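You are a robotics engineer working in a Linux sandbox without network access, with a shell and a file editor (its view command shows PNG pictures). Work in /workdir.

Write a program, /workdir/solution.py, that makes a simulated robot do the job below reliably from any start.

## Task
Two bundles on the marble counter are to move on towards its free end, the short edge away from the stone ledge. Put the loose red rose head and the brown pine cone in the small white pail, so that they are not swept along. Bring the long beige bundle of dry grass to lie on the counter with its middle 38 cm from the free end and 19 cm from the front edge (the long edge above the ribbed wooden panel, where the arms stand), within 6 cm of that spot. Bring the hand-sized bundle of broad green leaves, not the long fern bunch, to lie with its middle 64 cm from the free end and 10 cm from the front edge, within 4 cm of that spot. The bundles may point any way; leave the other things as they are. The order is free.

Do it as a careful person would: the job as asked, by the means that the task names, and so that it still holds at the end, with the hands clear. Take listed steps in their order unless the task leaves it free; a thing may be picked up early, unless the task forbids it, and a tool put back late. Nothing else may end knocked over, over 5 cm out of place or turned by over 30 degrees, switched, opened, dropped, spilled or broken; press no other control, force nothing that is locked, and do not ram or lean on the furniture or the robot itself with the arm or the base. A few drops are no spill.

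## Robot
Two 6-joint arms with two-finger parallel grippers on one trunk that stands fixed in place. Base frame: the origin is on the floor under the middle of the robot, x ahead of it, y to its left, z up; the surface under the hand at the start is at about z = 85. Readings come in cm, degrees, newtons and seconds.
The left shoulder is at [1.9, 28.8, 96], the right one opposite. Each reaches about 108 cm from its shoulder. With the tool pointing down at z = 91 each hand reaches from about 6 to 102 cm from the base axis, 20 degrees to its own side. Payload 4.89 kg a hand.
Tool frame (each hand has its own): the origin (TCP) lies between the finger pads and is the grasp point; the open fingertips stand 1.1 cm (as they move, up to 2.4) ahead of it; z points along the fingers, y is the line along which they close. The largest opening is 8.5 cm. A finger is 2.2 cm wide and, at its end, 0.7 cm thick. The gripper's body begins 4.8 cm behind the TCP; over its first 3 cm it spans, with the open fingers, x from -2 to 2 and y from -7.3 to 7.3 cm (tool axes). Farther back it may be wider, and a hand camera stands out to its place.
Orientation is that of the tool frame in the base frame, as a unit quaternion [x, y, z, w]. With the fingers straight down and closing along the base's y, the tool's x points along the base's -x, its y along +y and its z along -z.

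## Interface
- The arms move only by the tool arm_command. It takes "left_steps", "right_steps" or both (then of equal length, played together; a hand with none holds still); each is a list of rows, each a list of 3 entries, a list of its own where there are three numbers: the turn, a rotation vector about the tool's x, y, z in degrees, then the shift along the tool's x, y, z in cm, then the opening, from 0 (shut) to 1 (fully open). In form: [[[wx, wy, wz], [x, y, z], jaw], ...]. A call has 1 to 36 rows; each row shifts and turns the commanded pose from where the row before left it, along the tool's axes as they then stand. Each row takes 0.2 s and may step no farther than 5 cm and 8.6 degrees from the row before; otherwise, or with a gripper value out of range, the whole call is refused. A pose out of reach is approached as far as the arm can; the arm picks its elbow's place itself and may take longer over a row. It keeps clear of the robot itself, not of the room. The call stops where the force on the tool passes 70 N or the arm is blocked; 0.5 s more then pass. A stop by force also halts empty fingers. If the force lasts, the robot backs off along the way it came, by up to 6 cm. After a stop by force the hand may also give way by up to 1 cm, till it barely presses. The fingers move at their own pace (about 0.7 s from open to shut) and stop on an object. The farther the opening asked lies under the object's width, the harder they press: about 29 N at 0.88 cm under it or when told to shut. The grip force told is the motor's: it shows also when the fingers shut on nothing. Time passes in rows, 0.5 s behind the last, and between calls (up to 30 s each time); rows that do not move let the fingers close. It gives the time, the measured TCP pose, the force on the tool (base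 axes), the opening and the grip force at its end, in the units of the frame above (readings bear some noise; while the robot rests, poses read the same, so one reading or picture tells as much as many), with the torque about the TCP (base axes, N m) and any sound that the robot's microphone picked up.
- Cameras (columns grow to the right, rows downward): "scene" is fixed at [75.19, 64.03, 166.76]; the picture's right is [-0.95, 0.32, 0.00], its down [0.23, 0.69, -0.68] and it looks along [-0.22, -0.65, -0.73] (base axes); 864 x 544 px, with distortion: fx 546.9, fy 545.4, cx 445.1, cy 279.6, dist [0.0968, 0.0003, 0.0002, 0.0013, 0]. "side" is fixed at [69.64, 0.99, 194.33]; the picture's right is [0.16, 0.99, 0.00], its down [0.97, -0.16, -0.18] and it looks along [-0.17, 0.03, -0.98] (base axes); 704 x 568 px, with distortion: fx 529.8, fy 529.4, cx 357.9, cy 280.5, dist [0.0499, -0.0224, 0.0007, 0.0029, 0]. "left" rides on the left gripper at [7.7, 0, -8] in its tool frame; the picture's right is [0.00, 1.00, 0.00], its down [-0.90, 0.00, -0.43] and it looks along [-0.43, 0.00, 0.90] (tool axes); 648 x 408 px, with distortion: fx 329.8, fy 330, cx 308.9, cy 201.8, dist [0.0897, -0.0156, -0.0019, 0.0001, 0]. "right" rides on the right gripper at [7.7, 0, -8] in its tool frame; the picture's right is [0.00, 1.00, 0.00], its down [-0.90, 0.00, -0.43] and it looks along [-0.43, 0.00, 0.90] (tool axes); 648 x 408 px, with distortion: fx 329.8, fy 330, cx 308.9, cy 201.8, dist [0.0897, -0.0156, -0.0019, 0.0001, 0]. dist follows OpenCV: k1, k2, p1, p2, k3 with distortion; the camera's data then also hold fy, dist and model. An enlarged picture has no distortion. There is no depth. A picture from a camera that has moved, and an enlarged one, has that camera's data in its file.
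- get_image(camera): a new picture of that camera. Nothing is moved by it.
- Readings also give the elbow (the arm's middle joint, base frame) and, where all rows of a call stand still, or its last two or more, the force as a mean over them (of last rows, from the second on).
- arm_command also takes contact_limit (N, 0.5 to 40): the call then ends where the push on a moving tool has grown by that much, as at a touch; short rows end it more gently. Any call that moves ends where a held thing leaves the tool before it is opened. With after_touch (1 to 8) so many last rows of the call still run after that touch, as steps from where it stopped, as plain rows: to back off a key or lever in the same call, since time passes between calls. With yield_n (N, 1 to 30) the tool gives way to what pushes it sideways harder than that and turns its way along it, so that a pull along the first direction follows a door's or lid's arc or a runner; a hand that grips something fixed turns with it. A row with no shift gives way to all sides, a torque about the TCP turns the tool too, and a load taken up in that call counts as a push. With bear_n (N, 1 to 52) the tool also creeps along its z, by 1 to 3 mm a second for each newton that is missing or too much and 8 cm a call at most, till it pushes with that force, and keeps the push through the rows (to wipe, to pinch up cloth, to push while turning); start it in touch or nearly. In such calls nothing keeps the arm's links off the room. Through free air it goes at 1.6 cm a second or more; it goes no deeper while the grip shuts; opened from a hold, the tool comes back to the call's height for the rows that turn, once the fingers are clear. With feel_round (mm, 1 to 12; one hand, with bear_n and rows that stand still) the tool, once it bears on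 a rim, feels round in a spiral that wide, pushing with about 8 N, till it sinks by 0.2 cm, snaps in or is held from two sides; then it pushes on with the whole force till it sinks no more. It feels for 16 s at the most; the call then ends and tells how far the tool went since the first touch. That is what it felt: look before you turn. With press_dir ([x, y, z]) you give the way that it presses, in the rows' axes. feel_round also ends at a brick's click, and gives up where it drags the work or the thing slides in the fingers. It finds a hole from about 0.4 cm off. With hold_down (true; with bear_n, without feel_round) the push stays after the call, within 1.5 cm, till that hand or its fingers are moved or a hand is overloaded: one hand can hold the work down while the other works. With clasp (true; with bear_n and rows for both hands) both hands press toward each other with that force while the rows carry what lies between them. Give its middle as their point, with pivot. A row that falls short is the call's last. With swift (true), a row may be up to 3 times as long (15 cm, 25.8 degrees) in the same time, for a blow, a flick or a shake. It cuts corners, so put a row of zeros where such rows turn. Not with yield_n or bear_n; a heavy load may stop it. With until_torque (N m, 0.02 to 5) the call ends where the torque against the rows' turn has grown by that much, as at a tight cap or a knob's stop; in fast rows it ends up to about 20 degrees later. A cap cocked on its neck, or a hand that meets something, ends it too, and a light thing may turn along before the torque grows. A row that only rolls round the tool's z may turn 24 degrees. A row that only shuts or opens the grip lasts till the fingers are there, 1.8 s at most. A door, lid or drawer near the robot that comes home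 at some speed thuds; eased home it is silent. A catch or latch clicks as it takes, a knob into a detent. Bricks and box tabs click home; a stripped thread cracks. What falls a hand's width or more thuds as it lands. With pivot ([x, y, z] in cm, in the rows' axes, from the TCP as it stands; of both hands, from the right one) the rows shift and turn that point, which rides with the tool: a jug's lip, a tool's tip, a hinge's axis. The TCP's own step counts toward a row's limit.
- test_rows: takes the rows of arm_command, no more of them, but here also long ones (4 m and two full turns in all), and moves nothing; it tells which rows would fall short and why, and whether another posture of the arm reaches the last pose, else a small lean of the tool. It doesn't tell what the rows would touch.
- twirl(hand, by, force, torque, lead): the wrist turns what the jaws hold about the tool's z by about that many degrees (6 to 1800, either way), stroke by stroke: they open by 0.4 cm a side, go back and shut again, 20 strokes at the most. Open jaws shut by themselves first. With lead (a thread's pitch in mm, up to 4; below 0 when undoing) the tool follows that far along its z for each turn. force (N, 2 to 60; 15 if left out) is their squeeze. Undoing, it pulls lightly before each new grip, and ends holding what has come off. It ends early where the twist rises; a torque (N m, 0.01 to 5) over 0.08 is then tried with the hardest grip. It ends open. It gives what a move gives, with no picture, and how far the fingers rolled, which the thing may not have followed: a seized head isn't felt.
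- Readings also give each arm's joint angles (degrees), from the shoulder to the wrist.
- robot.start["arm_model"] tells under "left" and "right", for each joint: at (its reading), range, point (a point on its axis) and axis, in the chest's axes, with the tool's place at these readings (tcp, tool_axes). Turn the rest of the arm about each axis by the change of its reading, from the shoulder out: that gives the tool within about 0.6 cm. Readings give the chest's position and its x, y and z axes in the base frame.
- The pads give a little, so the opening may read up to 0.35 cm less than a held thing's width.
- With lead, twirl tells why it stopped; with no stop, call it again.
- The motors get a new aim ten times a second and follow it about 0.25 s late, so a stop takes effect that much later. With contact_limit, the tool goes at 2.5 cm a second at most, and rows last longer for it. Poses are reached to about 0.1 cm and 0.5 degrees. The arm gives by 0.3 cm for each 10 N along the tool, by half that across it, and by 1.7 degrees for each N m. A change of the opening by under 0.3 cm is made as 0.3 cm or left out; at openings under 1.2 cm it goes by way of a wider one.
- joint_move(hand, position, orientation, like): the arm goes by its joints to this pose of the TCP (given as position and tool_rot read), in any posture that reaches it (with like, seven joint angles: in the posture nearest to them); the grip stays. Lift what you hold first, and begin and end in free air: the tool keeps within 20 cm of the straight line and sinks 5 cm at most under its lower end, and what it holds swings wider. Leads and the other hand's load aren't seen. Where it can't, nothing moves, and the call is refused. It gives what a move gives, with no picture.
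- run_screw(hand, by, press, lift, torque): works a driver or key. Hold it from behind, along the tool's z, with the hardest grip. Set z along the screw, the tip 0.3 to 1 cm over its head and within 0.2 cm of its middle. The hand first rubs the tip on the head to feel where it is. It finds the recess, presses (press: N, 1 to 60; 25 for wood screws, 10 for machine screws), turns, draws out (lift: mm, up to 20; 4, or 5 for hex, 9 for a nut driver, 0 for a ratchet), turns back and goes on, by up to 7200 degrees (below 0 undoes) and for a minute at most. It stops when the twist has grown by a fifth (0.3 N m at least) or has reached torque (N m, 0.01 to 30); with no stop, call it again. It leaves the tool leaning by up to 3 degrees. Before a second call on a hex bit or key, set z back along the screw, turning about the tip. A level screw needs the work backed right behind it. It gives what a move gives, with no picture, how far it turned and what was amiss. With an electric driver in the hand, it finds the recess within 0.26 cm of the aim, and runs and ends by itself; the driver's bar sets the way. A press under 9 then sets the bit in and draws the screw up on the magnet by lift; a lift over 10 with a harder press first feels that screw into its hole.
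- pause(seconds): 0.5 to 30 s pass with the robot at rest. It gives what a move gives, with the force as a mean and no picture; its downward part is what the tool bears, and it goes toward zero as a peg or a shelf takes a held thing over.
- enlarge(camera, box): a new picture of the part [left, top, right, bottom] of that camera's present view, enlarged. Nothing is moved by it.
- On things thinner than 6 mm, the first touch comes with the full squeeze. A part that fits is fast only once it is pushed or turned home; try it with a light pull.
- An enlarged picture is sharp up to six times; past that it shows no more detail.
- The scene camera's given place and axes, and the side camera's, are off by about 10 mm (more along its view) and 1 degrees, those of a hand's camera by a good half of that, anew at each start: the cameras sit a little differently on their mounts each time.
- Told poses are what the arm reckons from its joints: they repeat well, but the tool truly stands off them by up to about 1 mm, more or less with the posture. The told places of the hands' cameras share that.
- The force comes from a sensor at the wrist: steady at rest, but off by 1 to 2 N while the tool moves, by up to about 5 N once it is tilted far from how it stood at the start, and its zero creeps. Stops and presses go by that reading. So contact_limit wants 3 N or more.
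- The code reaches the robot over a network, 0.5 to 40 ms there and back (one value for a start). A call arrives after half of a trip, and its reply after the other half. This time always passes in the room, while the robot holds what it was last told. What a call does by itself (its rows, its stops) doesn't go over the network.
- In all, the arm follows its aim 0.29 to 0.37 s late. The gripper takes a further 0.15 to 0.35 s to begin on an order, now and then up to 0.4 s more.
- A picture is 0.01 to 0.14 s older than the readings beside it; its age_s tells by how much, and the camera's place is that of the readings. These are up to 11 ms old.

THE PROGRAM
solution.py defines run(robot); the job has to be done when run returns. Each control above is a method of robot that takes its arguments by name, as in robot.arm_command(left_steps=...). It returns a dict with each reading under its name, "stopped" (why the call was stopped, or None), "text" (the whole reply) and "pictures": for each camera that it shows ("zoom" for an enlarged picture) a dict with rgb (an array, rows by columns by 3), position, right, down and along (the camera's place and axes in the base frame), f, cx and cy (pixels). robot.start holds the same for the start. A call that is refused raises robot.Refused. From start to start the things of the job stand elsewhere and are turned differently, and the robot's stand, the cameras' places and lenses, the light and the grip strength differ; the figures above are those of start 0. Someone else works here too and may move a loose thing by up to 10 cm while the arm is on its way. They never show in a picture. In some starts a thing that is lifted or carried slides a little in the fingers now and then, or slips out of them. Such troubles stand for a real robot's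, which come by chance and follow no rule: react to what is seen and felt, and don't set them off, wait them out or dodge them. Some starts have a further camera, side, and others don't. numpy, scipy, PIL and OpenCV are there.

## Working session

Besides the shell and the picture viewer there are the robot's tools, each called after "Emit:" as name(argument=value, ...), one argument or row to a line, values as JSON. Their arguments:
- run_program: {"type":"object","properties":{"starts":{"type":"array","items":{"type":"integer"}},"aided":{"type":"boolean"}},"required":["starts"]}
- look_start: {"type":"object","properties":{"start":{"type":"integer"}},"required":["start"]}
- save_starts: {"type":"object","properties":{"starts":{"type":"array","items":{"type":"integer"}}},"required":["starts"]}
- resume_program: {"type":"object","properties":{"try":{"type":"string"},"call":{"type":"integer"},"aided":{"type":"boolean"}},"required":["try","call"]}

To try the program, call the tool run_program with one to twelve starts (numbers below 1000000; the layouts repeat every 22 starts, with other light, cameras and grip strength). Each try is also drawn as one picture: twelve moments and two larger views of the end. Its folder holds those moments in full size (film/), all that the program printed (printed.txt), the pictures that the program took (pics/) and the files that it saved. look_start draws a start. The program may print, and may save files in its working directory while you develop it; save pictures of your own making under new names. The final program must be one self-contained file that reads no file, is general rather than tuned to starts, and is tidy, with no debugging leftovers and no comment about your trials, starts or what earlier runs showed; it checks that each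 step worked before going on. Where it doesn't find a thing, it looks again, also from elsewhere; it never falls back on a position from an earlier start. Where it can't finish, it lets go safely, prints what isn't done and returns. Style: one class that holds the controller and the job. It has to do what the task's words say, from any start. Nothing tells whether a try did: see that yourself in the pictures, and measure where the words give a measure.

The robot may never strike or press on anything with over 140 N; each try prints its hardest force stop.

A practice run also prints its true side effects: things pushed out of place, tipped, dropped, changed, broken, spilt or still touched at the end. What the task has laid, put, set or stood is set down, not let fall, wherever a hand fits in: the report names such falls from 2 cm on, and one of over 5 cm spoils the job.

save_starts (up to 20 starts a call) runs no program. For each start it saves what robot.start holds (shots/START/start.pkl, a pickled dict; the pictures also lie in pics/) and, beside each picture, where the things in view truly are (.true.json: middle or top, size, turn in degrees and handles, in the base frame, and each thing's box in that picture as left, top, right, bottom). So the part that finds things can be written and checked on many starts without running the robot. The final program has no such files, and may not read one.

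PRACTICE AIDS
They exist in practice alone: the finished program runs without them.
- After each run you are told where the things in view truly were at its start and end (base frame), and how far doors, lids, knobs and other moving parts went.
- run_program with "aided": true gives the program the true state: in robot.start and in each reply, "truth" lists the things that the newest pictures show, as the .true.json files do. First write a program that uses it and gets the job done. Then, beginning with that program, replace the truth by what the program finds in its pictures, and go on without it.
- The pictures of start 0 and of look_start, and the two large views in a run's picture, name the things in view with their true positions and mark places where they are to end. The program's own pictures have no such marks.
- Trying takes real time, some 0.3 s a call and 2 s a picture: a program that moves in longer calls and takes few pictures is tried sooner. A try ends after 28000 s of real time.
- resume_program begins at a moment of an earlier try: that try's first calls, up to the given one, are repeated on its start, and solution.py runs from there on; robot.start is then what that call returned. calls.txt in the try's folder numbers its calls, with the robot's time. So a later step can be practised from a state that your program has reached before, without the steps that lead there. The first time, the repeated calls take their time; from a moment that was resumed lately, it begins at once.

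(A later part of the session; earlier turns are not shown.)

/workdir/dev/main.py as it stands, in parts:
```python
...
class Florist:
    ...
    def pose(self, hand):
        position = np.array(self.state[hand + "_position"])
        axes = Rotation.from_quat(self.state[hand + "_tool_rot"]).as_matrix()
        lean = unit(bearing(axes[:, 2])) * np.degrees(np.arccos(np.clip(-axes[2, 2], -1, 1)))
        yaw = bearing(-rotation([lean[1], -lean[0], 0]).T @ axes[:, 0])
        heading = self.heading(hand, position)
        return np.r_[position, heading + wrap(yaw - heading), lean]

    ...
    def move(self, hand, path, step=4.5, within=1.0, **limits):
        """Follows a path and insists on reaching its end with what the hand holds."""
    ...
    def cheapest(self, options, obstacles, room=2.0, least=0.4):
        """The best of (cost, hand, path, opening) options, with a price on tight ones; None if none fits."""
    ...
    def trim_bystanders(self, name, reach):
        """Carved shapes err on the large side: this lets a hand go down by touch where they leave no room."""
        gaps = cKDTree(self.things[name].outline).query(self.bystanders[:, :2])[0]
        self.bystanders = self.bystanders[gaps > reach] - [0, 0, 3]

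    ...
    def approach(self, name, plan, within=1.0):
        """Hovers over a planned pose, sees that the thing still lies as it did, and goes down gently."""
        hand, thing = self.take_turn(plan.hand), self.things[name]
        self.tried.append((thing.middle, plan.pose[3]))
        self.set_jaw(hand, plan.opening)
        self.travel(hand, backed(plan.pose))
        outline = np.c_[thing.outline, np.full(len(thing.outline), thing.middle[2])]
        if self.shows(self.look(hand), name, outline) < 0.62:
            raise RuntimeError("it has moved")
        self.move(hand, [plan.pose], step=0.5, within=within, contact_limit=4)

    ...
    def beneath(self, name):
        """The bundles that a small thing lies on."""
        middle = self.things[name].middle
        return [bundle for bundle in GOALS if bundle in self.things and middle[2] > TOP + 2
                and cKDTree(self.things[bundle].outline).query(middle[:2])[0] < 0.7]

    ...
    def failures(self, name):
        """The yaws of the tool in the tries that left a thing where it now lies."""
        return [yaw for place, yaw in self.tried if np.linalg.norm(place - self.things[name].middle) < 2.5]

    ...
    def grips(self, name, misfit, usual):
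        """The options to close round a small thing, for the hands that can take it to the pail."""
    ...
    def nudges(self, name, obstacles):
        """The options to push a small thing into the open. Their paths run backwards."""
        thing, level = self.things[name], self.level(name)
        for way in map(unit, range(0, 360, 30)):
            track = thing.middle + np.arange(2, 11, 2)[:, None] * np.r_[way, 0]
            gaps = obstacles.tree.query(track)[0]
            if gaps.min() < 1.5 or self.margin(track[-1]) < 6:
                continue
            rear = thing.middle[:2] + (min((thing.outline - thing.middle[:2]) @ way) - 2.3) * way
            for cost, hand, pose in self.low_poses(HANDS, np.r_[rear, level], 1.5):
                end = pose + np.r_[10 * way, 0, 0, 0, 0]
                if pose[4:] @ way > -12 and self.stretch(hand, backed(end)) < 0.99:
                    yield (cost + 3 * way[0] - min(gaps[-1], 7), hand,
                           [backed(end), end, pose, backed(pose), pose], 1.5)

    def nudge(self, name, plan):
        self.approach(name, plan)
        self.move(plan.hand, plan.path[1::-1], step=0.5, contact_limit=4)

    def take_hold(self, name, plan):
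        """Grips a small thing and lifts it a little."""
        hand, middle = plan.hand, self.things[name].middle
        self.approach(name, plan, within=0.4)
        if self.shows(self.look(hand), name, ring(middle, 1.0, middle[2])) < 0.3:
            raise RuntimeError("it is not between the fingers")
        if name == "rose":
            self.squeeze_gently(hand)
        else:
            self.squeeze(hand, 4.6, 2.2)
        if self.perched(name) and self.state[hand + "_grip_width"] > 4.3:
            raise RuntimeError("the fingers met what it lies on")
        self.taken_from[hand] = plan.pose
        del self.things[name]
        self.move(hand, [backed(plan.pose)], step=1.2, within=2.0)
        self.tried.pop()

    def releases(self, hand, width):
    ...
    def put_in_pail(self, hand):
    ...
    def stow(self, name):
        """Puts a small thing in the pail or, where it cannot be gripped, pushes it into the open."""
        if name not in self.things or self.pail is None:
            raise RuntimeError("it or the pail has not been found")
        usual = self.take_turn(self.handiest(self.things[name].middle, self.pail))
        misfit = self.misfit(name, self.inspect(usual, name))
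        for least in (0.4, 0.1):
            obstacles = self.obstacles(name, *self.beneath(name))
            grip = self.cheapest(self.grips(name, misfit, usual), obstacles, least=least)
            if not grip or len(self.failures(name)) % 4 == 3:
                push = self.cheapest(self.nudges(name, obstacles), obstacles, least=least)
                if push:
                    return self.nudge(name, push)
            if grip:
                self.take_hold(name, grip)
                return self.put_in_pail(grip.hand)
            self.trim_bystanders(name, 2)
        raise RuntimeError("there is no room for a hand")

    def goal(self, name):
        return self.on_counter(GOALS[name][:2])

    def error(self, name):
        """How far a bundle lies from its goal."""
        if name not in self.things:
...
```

View /workdir/dev/t.png

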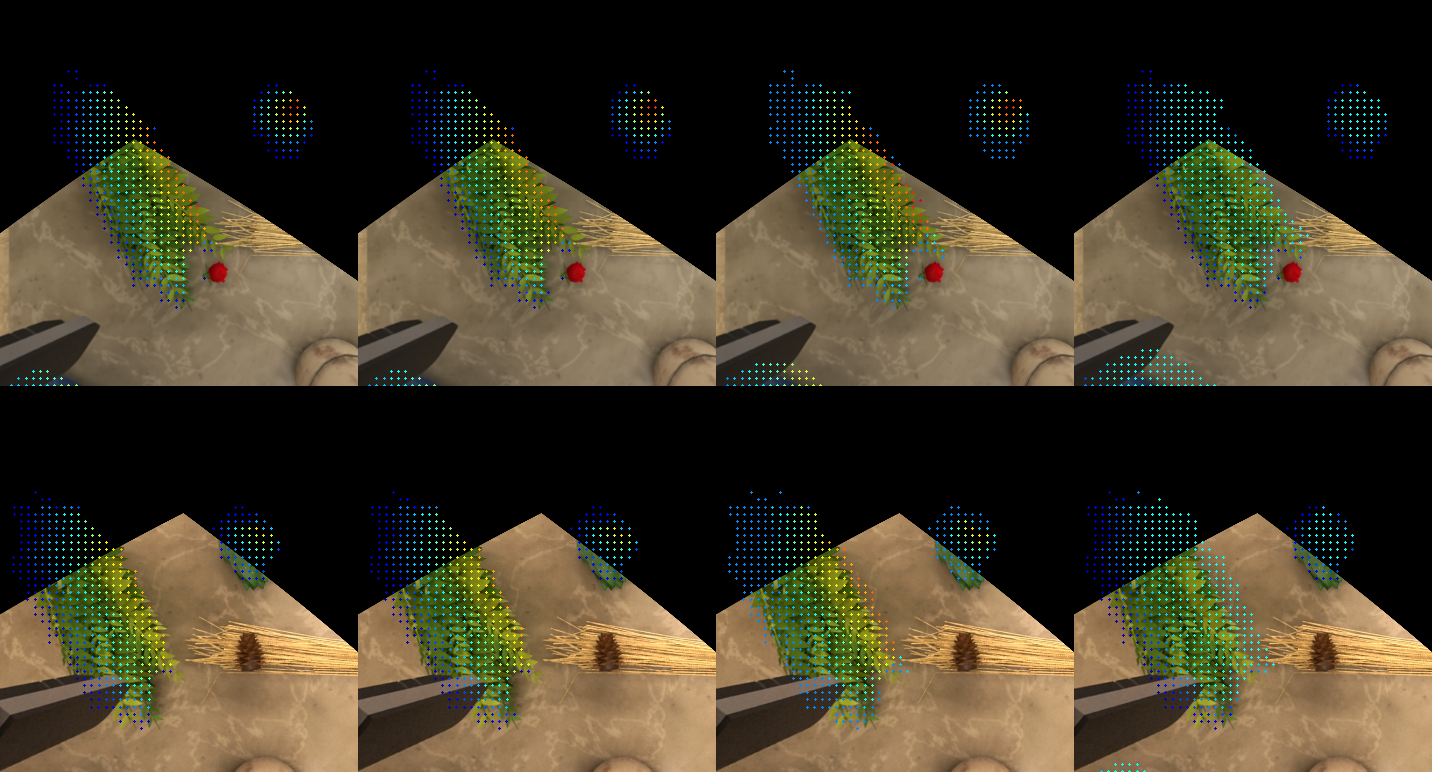

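```bash
cd /workdir && python - <<'EOF'
s=open('dev/main.py').read()
def rep(a,b,n=1):
    global s
    assert s.count(a)==n,(a,s.count(a))
    s=s.replace(a,b)
rep("        self.tried.append((thing.middle, plan.pose[3]))\n","")
rep("        self.tried.pop()\n","")
i=s.index("        for least in (0.4, 0.1):"); j=s.index("    def goal(self")
s=s[:i]+'''        for least in (0.4, 0.1):
            obstacles, push = self.obstacles(name, *self.beneath(name)), None
            grip = self.cheapest(self.grips(name, misfit, usual), obstacles, least=least)
            if not grip or len(self.failures(name)) % 4 == 3:
                push = self.cheapest(self.nudges(name, obstacles), obstacles, least=least)
            if grip or push:
                break
            self.trim_bystanders(name, 2)
        else:
            raise RuntimeError("there is no room for a hand")
        self.tried.append((self.things[name].middle, (push or grip).pose[3]))
        if push:
            self.nudge(name, push)
        else:
            self.take_hold(name, grip)
            self.put_in_pail(grip.hand)

'''+s[j:]
rep('''        """The options to push a small thing into the open. Their paths run backwards."""''',
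    '''        """The options to push a small thing into the open; each path leads back to where the push begins."""''')
rep('''        self.approach(name, plan)
        self.move(plan.hand, plan.path[1::-1], step=0.5, contact_limit=4)
''','''        above, end = plan.path[:2]
        self.approach(name, plan)
        self.move(plan.hand, [end, above], step=0.5, contact_limit=4)
''')
rep('''        """The yaws of the tool in the tries that left a thing where it now lies."""''',
    '''        """The yaws of the tool in those attempts that left a thing where it now lies."""''')
open('dev/main.py','w').write(s)
EOF
awk 'length>118{print FILENAME": "FNR": "length}' dev/main.py; python -m pyflakes dev/main.py 2>&1 | head; sed -n '/def misfit/,/def carry_low/p' dev/main.py; cp dev/main.py solution.py; cp dev/main.py dev/main_v024.py; md5sum solution.py
```

```text
python3.13: No module named pyflakes
    def misfit(self, name, views):
        """The price of closing along a direction: along the rose's axis is best, and across the cone's."""
        thing = self.things[name]
        if name == "cone":
            narrowest = np.std(thing.outline @ unit(bearing(thing.axis) + 90))
            return lambda way: 8 * (np.std(thing.outline @ way) - narrowest)
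        cells = self.chart(thing.middle[2] - TOP)
        green, _ = self.votes(views, "calyx", cells)
        offsets = cells[..., :2] - thing.middle[:2]
        green *= np.linalg.norm(offsets, axis=-1) < 3.2
        calyx = np.tensordot(green, offsets) / (green.sum() + 5)
        return lambda way: 2 * abs(way[0] * calyx[1] - way[1] * calyx[0])

    def beneath(self, name):
        """The bundles that a small thing lies on."""
        middle = self.things[name].middle
        return [bundle for bundle in GOALS if bundle in self.things and middle[2] > TOP + 2
                and cKDTree(self.things[bundle].outline).query(middle[:2])[0] < 0.7]

    def perched(self, name):
        return bool(self.beneath(name)) or self.things[name].middle[2] > TOP + 3.6

    def failures(self, name):
        """The yaws of the tool in those attempts that left a thing where it now lies."""
        return [yaw for place, yaw in self.tried if np.linalg.norm(place - self.things[name].middle) < 2.5]

    def level(self, name):
        """The height at which to take a small thing so that the fingertips pass over what it lies on."""
        if not self.perched(name):
            return TOP + 1.8
        return self.things[name].middle[2] + (1.3, 1.9, 0.7)[len(self.failures(name)) % 3]

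    def low_poses(self, hands, point, opening):
        """The ways to bring a hand down to a point, as (cost, hand, pose)."""
        for hand, (size, way) in itertools.product(hands, LEANS):
            for pose in self.postures(hand, point, size * unit(way)):
                low = self.clear_of_counter(pose, opening)
                shortfall = np.linalg.norm(low[:3] - point)
                if shortfall < 1.6 and np.hypot(*low[4:]) < 60:
                    yield self.effort(hand, low) + 2 * shortfall, hand, low

    def grips(self, name, misfit, usual):
        """The options to close round a small thing, for the hands that can take it to the pail."""
        point, failures = np.r_[self.things[name].middle[:2], self.level(name)], self.failures(name)
        hands = [hand for hand in HANDS if self.cheapest(self.releases(hand, 4.0), self.obstacles(), room=1.2)]
        for opening in (OPEN, 7.2, 6.0):
            for cost, hand, pose in self.low_poses(hands, point, opening):
                askew = misfit(attitude(pose)[:2, 1])
                if name == "cone" and askew > 1.5 and np.hypot(*pose[4:]) > 10:
                    continue
                repeats = sum(abs(wrap(2 * (yaw - pose[3]))) < 40 for yaw in failures)
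                yield (cost + askew + repeats + 0.3 * (OPEN - opening) + 2 * (hand != usual), hand,
                       [backed(pose) + [0, 0, 8, 0, 0, 0], backed(pose), pose], opening)

    def nudges(self, name, obstacles):
        """The options to push a small thing into the open; each path leads back to where the push begins."""
        thing, level = self.things[name], self.level(name)
        for way in map(unit, range(0, 360, 30)):
            track = thing.middle + np.arange(2, 11, 2)[:, None] * np.r_[way, 0]
            gaps = obstacles.tree.query(track)[0]
            if gaps.min() < 1.5 or self.margin(track[-1]) < 6:
                continue
            rear = thing.middle[:2] + (min((thing.outline - thing.middle[:2]) @ way) - 2.3) * way
            for cost, hand, pose in self.low_poses(HANDS, np.r_[rear, level], 1.5):
                end = pose + np.r_[10 * way, 0, 0, 0, 0]
                if pose[4:] @ way > -12 and self.stretch(hand, backed(end)) < 0.99:
                    yield (cost + 3 * way[0] - min(gaps[-1], 7), hand,
                           [backed(end), end, pose, backed(pose), pose], 1.5)

    def nudge(self, name, plan):
        above, end = plan.path[:2]
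        self.approach(name, plan)
        self.move(plan.hand, [end, above], step=0.5, contact_limit=4)

    def take_hold(self, name, plan):
        """Grips a small thing and lifts it a little."""
        hand, middle = plan.hand, self.things[name].middle
        self.approach(name, plan, within=0.4)
        if self.shows(self.look(hand), name, ring(middle, 1.0, middle[2])) < 0.3:
            raise RuntimeError("it is not between the fingers")
        if name == "rose":
            self.squeeze_gently(hand)
        else:
            self.squeeze(hand, 4.6, 2.2)
        if self.perched(name) and self.state[hand + "_grip_width"] > 4.3:
            raise RuntimeError("the fingers met what it lies on")
        self.taken_from[hand] = plan.pose
        del self.things[name]
        self.move(hand, [backed(plan.pose)], step=1.2, within=2.0)

    def releases(self, hand, width):
        """The options to open a little in the pail's mouth; the lower the better."""
        return [(self.effort(hand, pose) - 0.3 * depth, hand, [backed(pose), pose], width + SLACK)
                for depth in np.arange(-1, 5, 0.5) for pose in self.postures(hand, self.pail - [0, 0, depth])]

    def plan_release(self, hand):
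        return self.choose(self.releases(hand, self.state[hand + "_grip_width"]), self.obstacles(), room=1.2).pose

    def carry_low(self, hand, release):
be0e73e65e58e5948bfe1c56caefc9a7  solution.py
```

Emit:
run_program(
  starts=[133,134,135,136,137,138,139,140,141,142,143,144],
)

```text
start 133: the program ran to its end; ended at 256 s after 185 calls; force stops 0; side effects: none; picture: runs/024_start133/film.png
truly, at the start (base frame, cm): rose head middle [37.0, -1.4, 86.7], turned 4.0 degrees; dye pail middle [93.5, -16.1, 92.5], turned 168.0 degrees; pine cone middle [85.8, 9.1, 87.8], turned 121.0 degrees; dry grass bundle middle [62.0, 3.0, 87.7], turned 0.0 degrees; marble counter top [49.0, 10.0, 85.0], turned -90.0 degrees; bundle of washed leaves middle [45.4, -22.7, 86.7], turned 0.0 degrees
truly, at the end (base frame, cm): rose head middle [91.7, -13.0, 87.0], turned -75.0 degrees; dye pail middle [93.6, -16.1, 92.5], turned 168.0 degrees; pine cone middle [96.8, -16.2, 88.2], turned 125.0 degrees; dry grass bundle middle [53.2, 22.0, 87.7], turned 16.0 degrees; marble counter top [49.0, 10.0, 85.0], turned -90.0 degrees; bundle of washed leaves middle [46.0, -3.5, 86.7], turned -15.0 degrees; fern bunch middle [52.0, -43.2, 89.4], turned -90.0 degrees; rose petal middle [36.6, -46.3, 85.1], turned 110.0 degrees; rose petal middle [62.2, 60.3, 85.2], turned -100.0 degrees
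truly, parts that move: blue tape dispenser roll turns from 0 (shut) to 360 (open) degrees: -0 at the start, -0 to -0 on the way, -0 at the end; blue small tape dispenser roll turns from 0 (shut) to 360 (open) degrees: -0 at the start, -0 to -0 on the way, -0 at the end
Done.

start 134: the program ran to its end; ended at 372 s after 261 calls; force stops 0; side effects: none; picture: runs/024_start134/film.png
truly, at the start (base frame, cm): rose head middle [40.0, 19.4, 86.7], turned 170.0 degrees; dye pail middle [87.7, -5.7, 92.5], turned -143.0 degrees; pine cone middle [83.2, 9.4, 87.8], turned 66.0 degrees; dry grass bundle middle [62.0, 8.0, 87.7], turned 0.0 degrees; marble counter top [49.0, 15.0, 85.0], turned -90.0 degrees; bundle of washed leaves middle [45.4, -17.7, 86.7], turned 0.0 degrees; rose petal middle [36.6, -41.3, 85.1], turned 110.0 degrees; fern bunch middle [52.0, -38.2, 89.4], turned -90.0 degrees
truly, at the end (base frame, cm): rose head middle [88.2, -3.1, 86.9], turned 140.0 degrees; dye pail middle [87.7, -5.7, 92.5], turned -143.0 degrees; pine cone middle [85.9, -5.6, 86.8], turned 20.0 degrees; dry grass bundle middle [53.3, 27.5, 87.7], turned 15.0 degrees; marble counter top [49.0, 15.0, 85.0], turned -90.0 degrees; bundle of washed leaves middle [45.7, 1.8, 86.7], turned -15.0 degrees; fern bunch middle [52.0, -38.2, 89.4], turned -90.0 degrees; rose petal middle [36.6, -41.3, 85.1], turned 110.0 degrees
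truly, parts that move: blue tape dispenser roll turns from 0 (shut) to 360 (open) degrees: -0 at the start, -0 to -0 on the way, -0 at the end; blue small tape dispenser roll turns from 0 (shut) to 360 (open) degrees: -0 at the start, -0 to -0 on the way, -0 at the end
stow cone: it slipped in the fingers
stow cone: it has moved
Done.

start 135: the program ran to its end; ended at 256 s after 181 calls; force stops 0; side effects: none; picture: runs/024_start135/film.png
truly, at the start (base frame, cm): rose head middle [42.0, 12.1, 86.7], turned 41.0 degrees; dye pail middle [81.4, 2.6, 92.5], turned -1.0 degrees; pine cone middle [89.0, -24.6, 87.8], turned -65.0 degrees; dry grass bundle middle [62.0, 3.0, 87.7], turned 0.0 degrees; marble counter top [49.0, 10.0, 85.0], turned -90.0 degrees; bundle of washed leaves middle [45.4, -22.7, 86.7], turned 0.0 degrees; fern bunch middle [52.0, -43.2, 89.4], turned -90.0 degrees; blue tape dispenser roll middle [80.6, 35.5, 92.1], turned to -0.0 degrees (shut 0.0, open 360.0)
truly, at the end (base frame, cm): rose head middle [84.8, 4.0, 86.9], turned 67.0 degrees; dye pail middle [81.6, 2.7, 92.5], turned -2.0 degrees; pine cone middle [81.1, 0.2, 88.2], turned 26.0 degrees; dry grass bundle middle [53.3, 22.5, 87.7], turned 16.0 degrees; marble counter top [49.0, 10.0, 85.0], turned -90.0 degrees; bundle of washed leaves middle [46.2, -2.7, 86.7], turned -2.0 degrees; fern bunch middle [52.0, -43.2, 89.4], turned -90.0 degrees; rose petal middle [36.6, -46.3, 85.1], turned 110.0 degrees; rose petal middle [62.2, 60.3, 85.2], turned -100.0 degrees
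truly, parts that move: blue tape dispenser roll turns from 0 (shut) to 360 (open) degrees: -0 at the start, -0 to -0 on the way, -0 at the end; blue small tape dispenser roll turns from 0 (shut) to 360 (open) degrees: -0 at the start, -0 to -0 on the way, -0 at the end
Done.

start 136: the program ran to its end; ended at 244 s after 179 calls; force stops 0; side effects: none; picture: runs/024_start136/film.png
truly, at the start (base frame, cm): rose head middle [45.1, 8.3, 86.7], turned -100.0 degrees; dye pail middle [81.4, -10.8, 92.5], turned 5.0 degrees; pine cone middle [77.1, 6.1, 87.8], turned 155.0 degrees; dry grass bundle middle [57.0, 3.0, 87.7], turned 0.0 degrees; marble counter top [44.0, 10.0, 85.0], turned -90.0 degrees; bundle of washed leaves middle [42.9, -20.7, 86.7], turned 97.0 degrees; fern bunch middle [47.0, -43.2, 89.4], turned -90.0 degrees
truly, at the end (base frame, cm): rose head middle [84.5, -12.0, 86.6], turned -64.0 degrees; dye pail middle [81.4, -10.8, 92.5], turned 5.0 degrees; pine cone middle [80.8, -10.8, 88.2], turned 151.0 degrees; dry grass bundle middle [48.5, 22.1, 87.7], turned 16.0 degrees; marble counter top [44.0, 10.0, 85.0], turned -90.0 degrees; bundle of washed leaves middle [38.8, -3.8, 86.7], turned 118.0 degrees; fern bunch middle [47.0, -43.2, 89.4], turned -90.0 degrees; rose petal middle [31.5, -46.3, 85.1], turned 110.0 degrees; rose petal middle [57.2, 60.2, 85.2], turned -100.0 degrees
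truly, parts that move: blue tape dispenser roll turns from 0 (shut) to 360 (open) degrees: -0 at the start, -0 to -0 on the way, -0 at the end; blue small tape dispenser roll turns from 0 (shut) to 360 (open) degrees: -0 at the start, -0 to -0 on the way, -0 at the end
Done.

start 137: the program ran to its end; ended at 296 s after 214 calls; force stops 0; side effects: none; picture: runs/024_start137/film.png
truly, at the start (base frame, cm): rose head middle [33.8, 2.8, 86.7], turned -142.0 degrees; dye pail middle [84.8, -18.3, 92.5], turned -145.0 degrees; pine cone middle [77.3, 5.5, 87.8], turned -98.0 degrees; dry grass bundle middle [57.0, 3.0, 87.7], turned 0.0 degrees; marble counter top [44.0, 10.0, 85.0], turned -90.0 degrees; bundle of washed leaves middle [39.1, -20.4, 86.7], turned 94.0 degrees; fern bunch middle [47.0, -43.2, 89.4], turned -90.0 degrees
truly, at the end (base frame, cm): rose head middle [82.7, -16.4, 87.2], turned -91.0 degrees; dye pail middle [84.8, -18.3, 92.5], turned -145.0 degrees; pine cone middle [85.6, -18.6, 88.2], turned -117.0 degrees; dry grass bundle middle [48.2, 22.6, 87.7], turned 16.0 degrees; marble counter top [44.0, 10.0, 85.0], turned -90.0 degrees; bundle of washed leaves middle [38.6, -2.9, 86.7], turned 111.0 degrees; fern bunch middle [47.0, -43.2, 89.4], turned -90.0 degrees; rose petal middle [31.5, -46.3, 85.1], turned 110.0 degrees; rose petal middle [57.2, 60.2, 85.2], turned -100.0 degrees
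truly, parts that move: blue tape dispenser roll turns from 0 (shut) to 360 (open) degrees: -0 at the start, -0 to -0 on the way, -0 at the end; blue small tape dispenser roll turns from 0 (shut) to 360 (open) degrees: -0 at the start, -0 to -0 on the way, -0 at the end
stow cone: it has moved
Done.

start 138: the program ran to its end; ended at 258 s after 183 calls; force stops 0; side effects: none; picture: runs/024_start138/film.png
truly, at the start (base frame, cm): rose head middle [37.3, 17.7, 86.7], turned -174.0 degrees; dye pail middle [92.6, -9.3, 92.5], turned -111.0 degrees; pine cone middle [73.4, 16.3, 87.8], turned 65.0 degrees; dry grass bundle middle [62.0, 8.0, 87.7], turned 0.0 degrees; marble counter top [49.0, 15.0, 85.0], turned -90.0 degrees; bundle of washed leaves middle [45.4, -17.7, 86.7], turned 0.0 degrees; rose petal middle [36.6, -41.3, 85.1], turned 110.0 degrees; fern bunch middle [52.0, -38.2, 89.4], turned -90.0 degrees
truly, at the end (base frame, cm): rose head middle [90.2, -7.2, 87.0], turned 106.0 degrees; dye pail middle [92.6, -9.3, 92.5], turned -111.0 degrees; pine cone middle [92.8, -10.5, 86.8], turned 48.0 degrees; dry grass bundle middle [53.5, 27.3, 87.7], turned 16.0 degrees; marble counter top [49.0, 15.0, 85.0], turned -90.0 degrees; bundle of washed leaves middle [45.9, 1.7, 86.7], turned -14.0 degrees; fern bunch middle [52.0, -38.2, 89.4], turned -90.0 degrees; rose petal middle [36.6, -41.3, 85.1], turned 110.0 degrees
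truly, parts that move: blue tape dispenser roll turns from 0 (shut) to 360 (open) degrees: -0 at the start, -0 to -0 on the way, -0 at the end; blue small tape dispenser roll turns from 0 (shut) to 360 (open) degrees: -0 at the start, -0 to -0 on the way, -0 at the end
Done.

start 139: the program ran to its end; ended at 250 s after 178 calls; force stops 0; side effects: none; picture: runs/024_start139/film.png
truly, at the start (base frame, cm): rose head middle [48.7, 4.1, 86.7], turned -108.0 degrees; dye pail middle [85.6, -21.4, 92.5], turned 86.0 degrees; pine cone middle [79.8, -7.3, 87.8], turned -103.0 degrees; dry grass bundle middle [67.5, 8.5, 87.7], turned 178.0 degrees; marble counter top [54.0, 5.0, 85.0], turned -90.0 degrees; bundle of washed leaves middle [52.1, -25.9, 86.7], turned -170.0 degrees
truly, at the end (base frame, cm): rose head middle [85.0, -18.6, 87.1], turned -128.0 degrees; dye pail middle [85.6, -21.4, 92.5], turned 86.0 degrees; pine cone middle [85.3, -22.3, 88.2], turned -104.0 degrees; dry grass bundle middle [59.8, 18.6, 87.7], turned -170.0 degrees; marble counter top [54.0, 5.0, 85.0], turned -90.0 degrees; bundle of washed leaves middle [50.5, -8.0, 86.7], turned 176.0 degrees; rose petal middle [41.6, -51.3, 85.1], turned 110.0 degrees; fern bunch middle [57.0, -48.2, 89.4], turned -90.0 degrees
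truly, parts that move: blue tape dispenser roll turns from 0 (shut) to 360 (open) degrees: -0 at the start, -0 to -0 on the way, -0 at the end; blue small tape dispenser roll turns from 0 (shut) to 360 (open) degrees: -0 at the start, -0 to -0 on the way, -0 at the end
Done.

start 140: the program ran to its end; ended at 251 s after 180 calls; force stops 0; side effects: none; picture: runs/024_start140/film.png
truly, at the start (base frame, cm): rose head middle [48.3, 2.7, 86.7], turned 125.0 degrees; dye pail middle [80.6, 4.6, 92.5], turned -37.0 degrees; pine cone middle [80.1, -12.1, 87.8], turned -80.0 degrees; dry grass bundle middle [62.0, 3.0, 87.7], turned 0.0 degrees; marble counter top [49.0, 10.0, 85.0], turned -90.0 degrees; bundle of washed leaves middle [45.4, -22.7, 86.7], turned 0.0 degrees; fern bunch middle [52.0, -43.2, 89.4], turned -90.0 degrees
truly, at the end (base frame, cm): rose head middle [82.0, 5.5, 87.1], turned 104.0 degrees; dye pail middle [80.8, 4.6, 92.5], turned -37.0 degrees; pine cone middle [78.3, 4.5, 88.2], turned -97.0 degrees; dry grass bundle middle [53.3, 22.2, 87.7], turned 16.0 degrees; marble counter top [49.0, 10.0, 85.0], turned -90.0 degrees; bundle of washed leaves middle [45.9, -3.0, 86.7], turned -15.0 degrees; fern bunch middle [52.0, -43.2, 89.4], turned -90.0 degrees; rose petal middle [36.6, -46.3, 85.1], turned 110.0 degrees; rose petal middle [62.2, 60.3, 85.2], turned -100.0 degrees
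truly, parts that move: blue tape dispenser roll turns from 0 (shut) to 360 (open) degrees: -0 at the start, -0 to -0 on the way, -0 at the end; blue small tape dispenser roll turns from 0 (shut) to 360 (open) degrees: -0 at the start, -0 to -0 on the way, -0 at the end
Done.

start 141: the program ran to its end; ended at 294 s after 223 calls; force stops 0; side effects: none; picture: runs/024_start141/film.png
truly, at the start (base frame, cm): rose head middle [44.3, -5.5, 86.7], turned 40.0 degrees; dye pail middle [79.6, -3.6, 92.5], turned -10.0 degrees; pine cone middle [71.7, 9.3, 87.8], turned -16.0 degrees; dry grass bundle middle [57.0, 8.0, 87.7], turned 0.0 degrees; marble counter top [44.0, 15.0, 85.0], turned -90.0 degrees; bundle of washed leaves middle [41.6, -16.4, 86.7], turned -171.0 degrees; fern bunch middle [47.0, -38.2, 89.4], turned -90.0 degrees; blue tape dispenser roll middle [75.6, 40.5, 92.1], turned to -0.0 degrees (shut 0.0, open 360.0)
truly, at the end (base frame, cm): rose head middle [80.3, -1.2, 86.6], turned -45.0 degrees; dye pail middle [79.6, -3.7, 92.5], turned -10.0 degrees; pine cone middle [80.3, -6.3, 88.2], turned -43.0 degrees; dry grass bundle middle [48.5, 27.4, 87.7], turned 16.0 degrees; marble counter top [44.0, 15.0, 85.0], turned -90.0 degrees; bundle of washed leaves middle [40.6, 2.2, 86.7], turned 175.0 degrees; fern bunch middle [47.0, -38.2, 89.4], turned -90.0 degrees; rose petal middle [31.5, -41.3, 85.1], turned 110.0 degrees; rose petal middle [57.2, 65.2, 85.2], turned -100.0 degrees
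truly, parts that move: blue tape dispenser roll turns from 0 (shut) to 360 (open) degrees: -0 at the start, -0 to -0 on the way, -0 at the end; blue small tape dispenser roll turns from 0 (shut) to 360 (open) degrees: -0 at the start, -0 to -0 on the way, -0 at the end
stow cone: it slipped in the fingers
Done.

start 142: the program ran to its end; ended at 253 s after 180 calls; force stops 0; side effects: none; picture: runs/024_start142/film.png
truly, at the start (base frame, cm): rose head middle [35.9, 6.9, 86.7], turned 89.0 degrees; dye pail middle [94.1, -8.3, 92.5], turned -164.0 degrees; pine cone middle [70.3, -4.3, 87.8], turned -47.0 degrees; dry grass bundle middle [57.0, 3.0, 87.7], turned 0.0 degrees; marble counter top [44.0, 10.0, 85.0], turned -90.0 degrees; bundle of washed leaves middle [40.4, -22.7, 86.7], turned 0.0 degrees
truly, at the end (base frame, cm): rose head middle [92.8, -11.5, 87.2], turned 19.0 degrees; dye pail middle [94.2, -8.2, 92.5], turned -164.0 degrees; pine cone middle [95.3, -6.3, 88.2], turned 27.0 degrees; dry grass bundle middle [48.3, 22.4, 87.7], turned 16.0 degrees; marble counter top [44.0, 10.0, 85.0], turned -90.0 degrees; bundle of washed leaves middle [41.4, -3.3, 86.7], turned -2.0 degrees; fern bunch middle [47.0, -43.2, 89.4], turned -90.0 degrees; rose petal middle [31.6, -46.3, 85.1], turned 110.0 degrees; rose petal middle [57.2, 60.3, 85.2], turned -100.0 degrees
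truly, parts that move: blue tape dispenser roll turns from 0 (shut) to 360 (open) degrees: -0 at the start, -0 to -0 on the way, -0 at the end; blue small tape dispenser roll turns from 0 (shut) to 360 (open) degrees: -0 at the start, -0 to -0 on the way, -0 at the end
Done.

start 143: the program ran to its end; ended at 234 s after 175 calls; force stops 0; side effects: none; picture: runs/024_start143/film.png
truly, at the start (base frame, cm): rose head middle [54.6, -15.2, 86.7], turned 158.0 degrees; dye pail middle [87.7, -25.7, 92.5], turned 90.0 degrees; pine cone middle [82.1, -7.5, 87.8], turned 144.0 degrees; dry grass bundle middle [67.0, -2.0, 87.7], turned 0.0 degrees; marble counter top [54.0, 5.0, 85.0], turned -90.0 degrees; bundle of washed leaves middle [50.4, -27.7, 86.7], turned 0.0 degrees
truly, at the end (base frame, cm): rose head middle [87.3, -26.0, 92.7], turned 166.0 degrees; dye pail middle [87.7, -25.7, 92.5], turned 90.0 degrees; pine cone middle [87.3, -25.9, 88.2], turned 140.0 degrees; dry grass bundle middle [58.2, 17.4, 87.7], turned 16.0 degrees; marble counter top [54.0, 5.0, 85.0], turned -90.0 degrees; bundle of washed leaves middle [51.1, -8.1, 86.7], turned -1.0 degrees; rose petal middle [41.6, -51.3, 85.1], turned 110.0 degrees; fern bunch middle [57.0, -48.2, 89.4], turned -90.0 degrees
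truly, parts that move: blue tape dispenser roll turns from 0 (shut) to 360 (open) degrees: -0 at the start, -0 to -0 on the way, -0 at the end; blue small tape dispenser roll turns from 0 (shut) to 360 (open) degrees: -0 at the start, -0 to -0 on the way, -0 at the end
Done.

start 144: the program ran to its end; ended at 289 s after 210 calls; force stops 0; side effects: none; picture: runs/024_start144/film.png
truly, at the start (base frame, cm): rose head middle [33.7, 13.9, 86.7], turned 155.0 degrees; dye pail middle [75.6, -16.3, 92.5], turned -158.0 degrees; pine cone middle [76.7, 10.7, 87.8], turned 148.0 degrees; dry grass bundle middle [57.0, 3.0, 87.7], turned 0.0 degrees; marble counter top [44.0, 10.0, 85.0], turned -90.0 degrees; bundle of washed leaves middle [40.4, -22.7, 86.7], turned 0.0 degrees; blue tape dispenser roll middle [75.6, 35.5, 92.1], turned to -0.0 degrees (shut 0.0, open 360.0); blue small tape dispenser roll middle [84.6, 18.5, 91.4], turned to -0.0 degrees (shut 0.0, open 360.0); tape dispenser middle [75.4, 37.8, 89.3], turned -86.0 degrees; small tape dispenser middle [82.5, 18.5, 88.9], turned 2.0 degrees
truly, at the end (base frame, cm): rose head middle [72.5, -16.3, 86.6], turned 65.0 degrees; dye pail middle [75.6, -16.3, 92.5], turned -158.0 degrees; pine cone middle [76.8, -13.5, 88.2], turned -111.0 degrees; dry grass bundle middle [48.3, 22.4, 87.7], turned 14.0 degrees; marble counter top [44.0, 10.0, 85.0], turned -90.0 degrees; bundle of washed leaves middle [40.9, -3.0, 86.7], turned -14.0 degrees; fern bunch middle [47.0, -43.2, 89.4], turned -90.0 degrees; rose petal middle [31.6, -46.3, 85.1], turned 110.0 degrees
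truly, parts that move: blue tape dispenser roll turns from 0 (shut) to 360 (open) degrees: -0 at the start, -0 to -0 on the way, -0 at the end; blue small tape dispenser roll turns from 0 (shut) to 360 (open) degrees: -0 at the start, -0 to -0 on the way, -0 at the end
stow cone: it is not between the fingers
Done.
```

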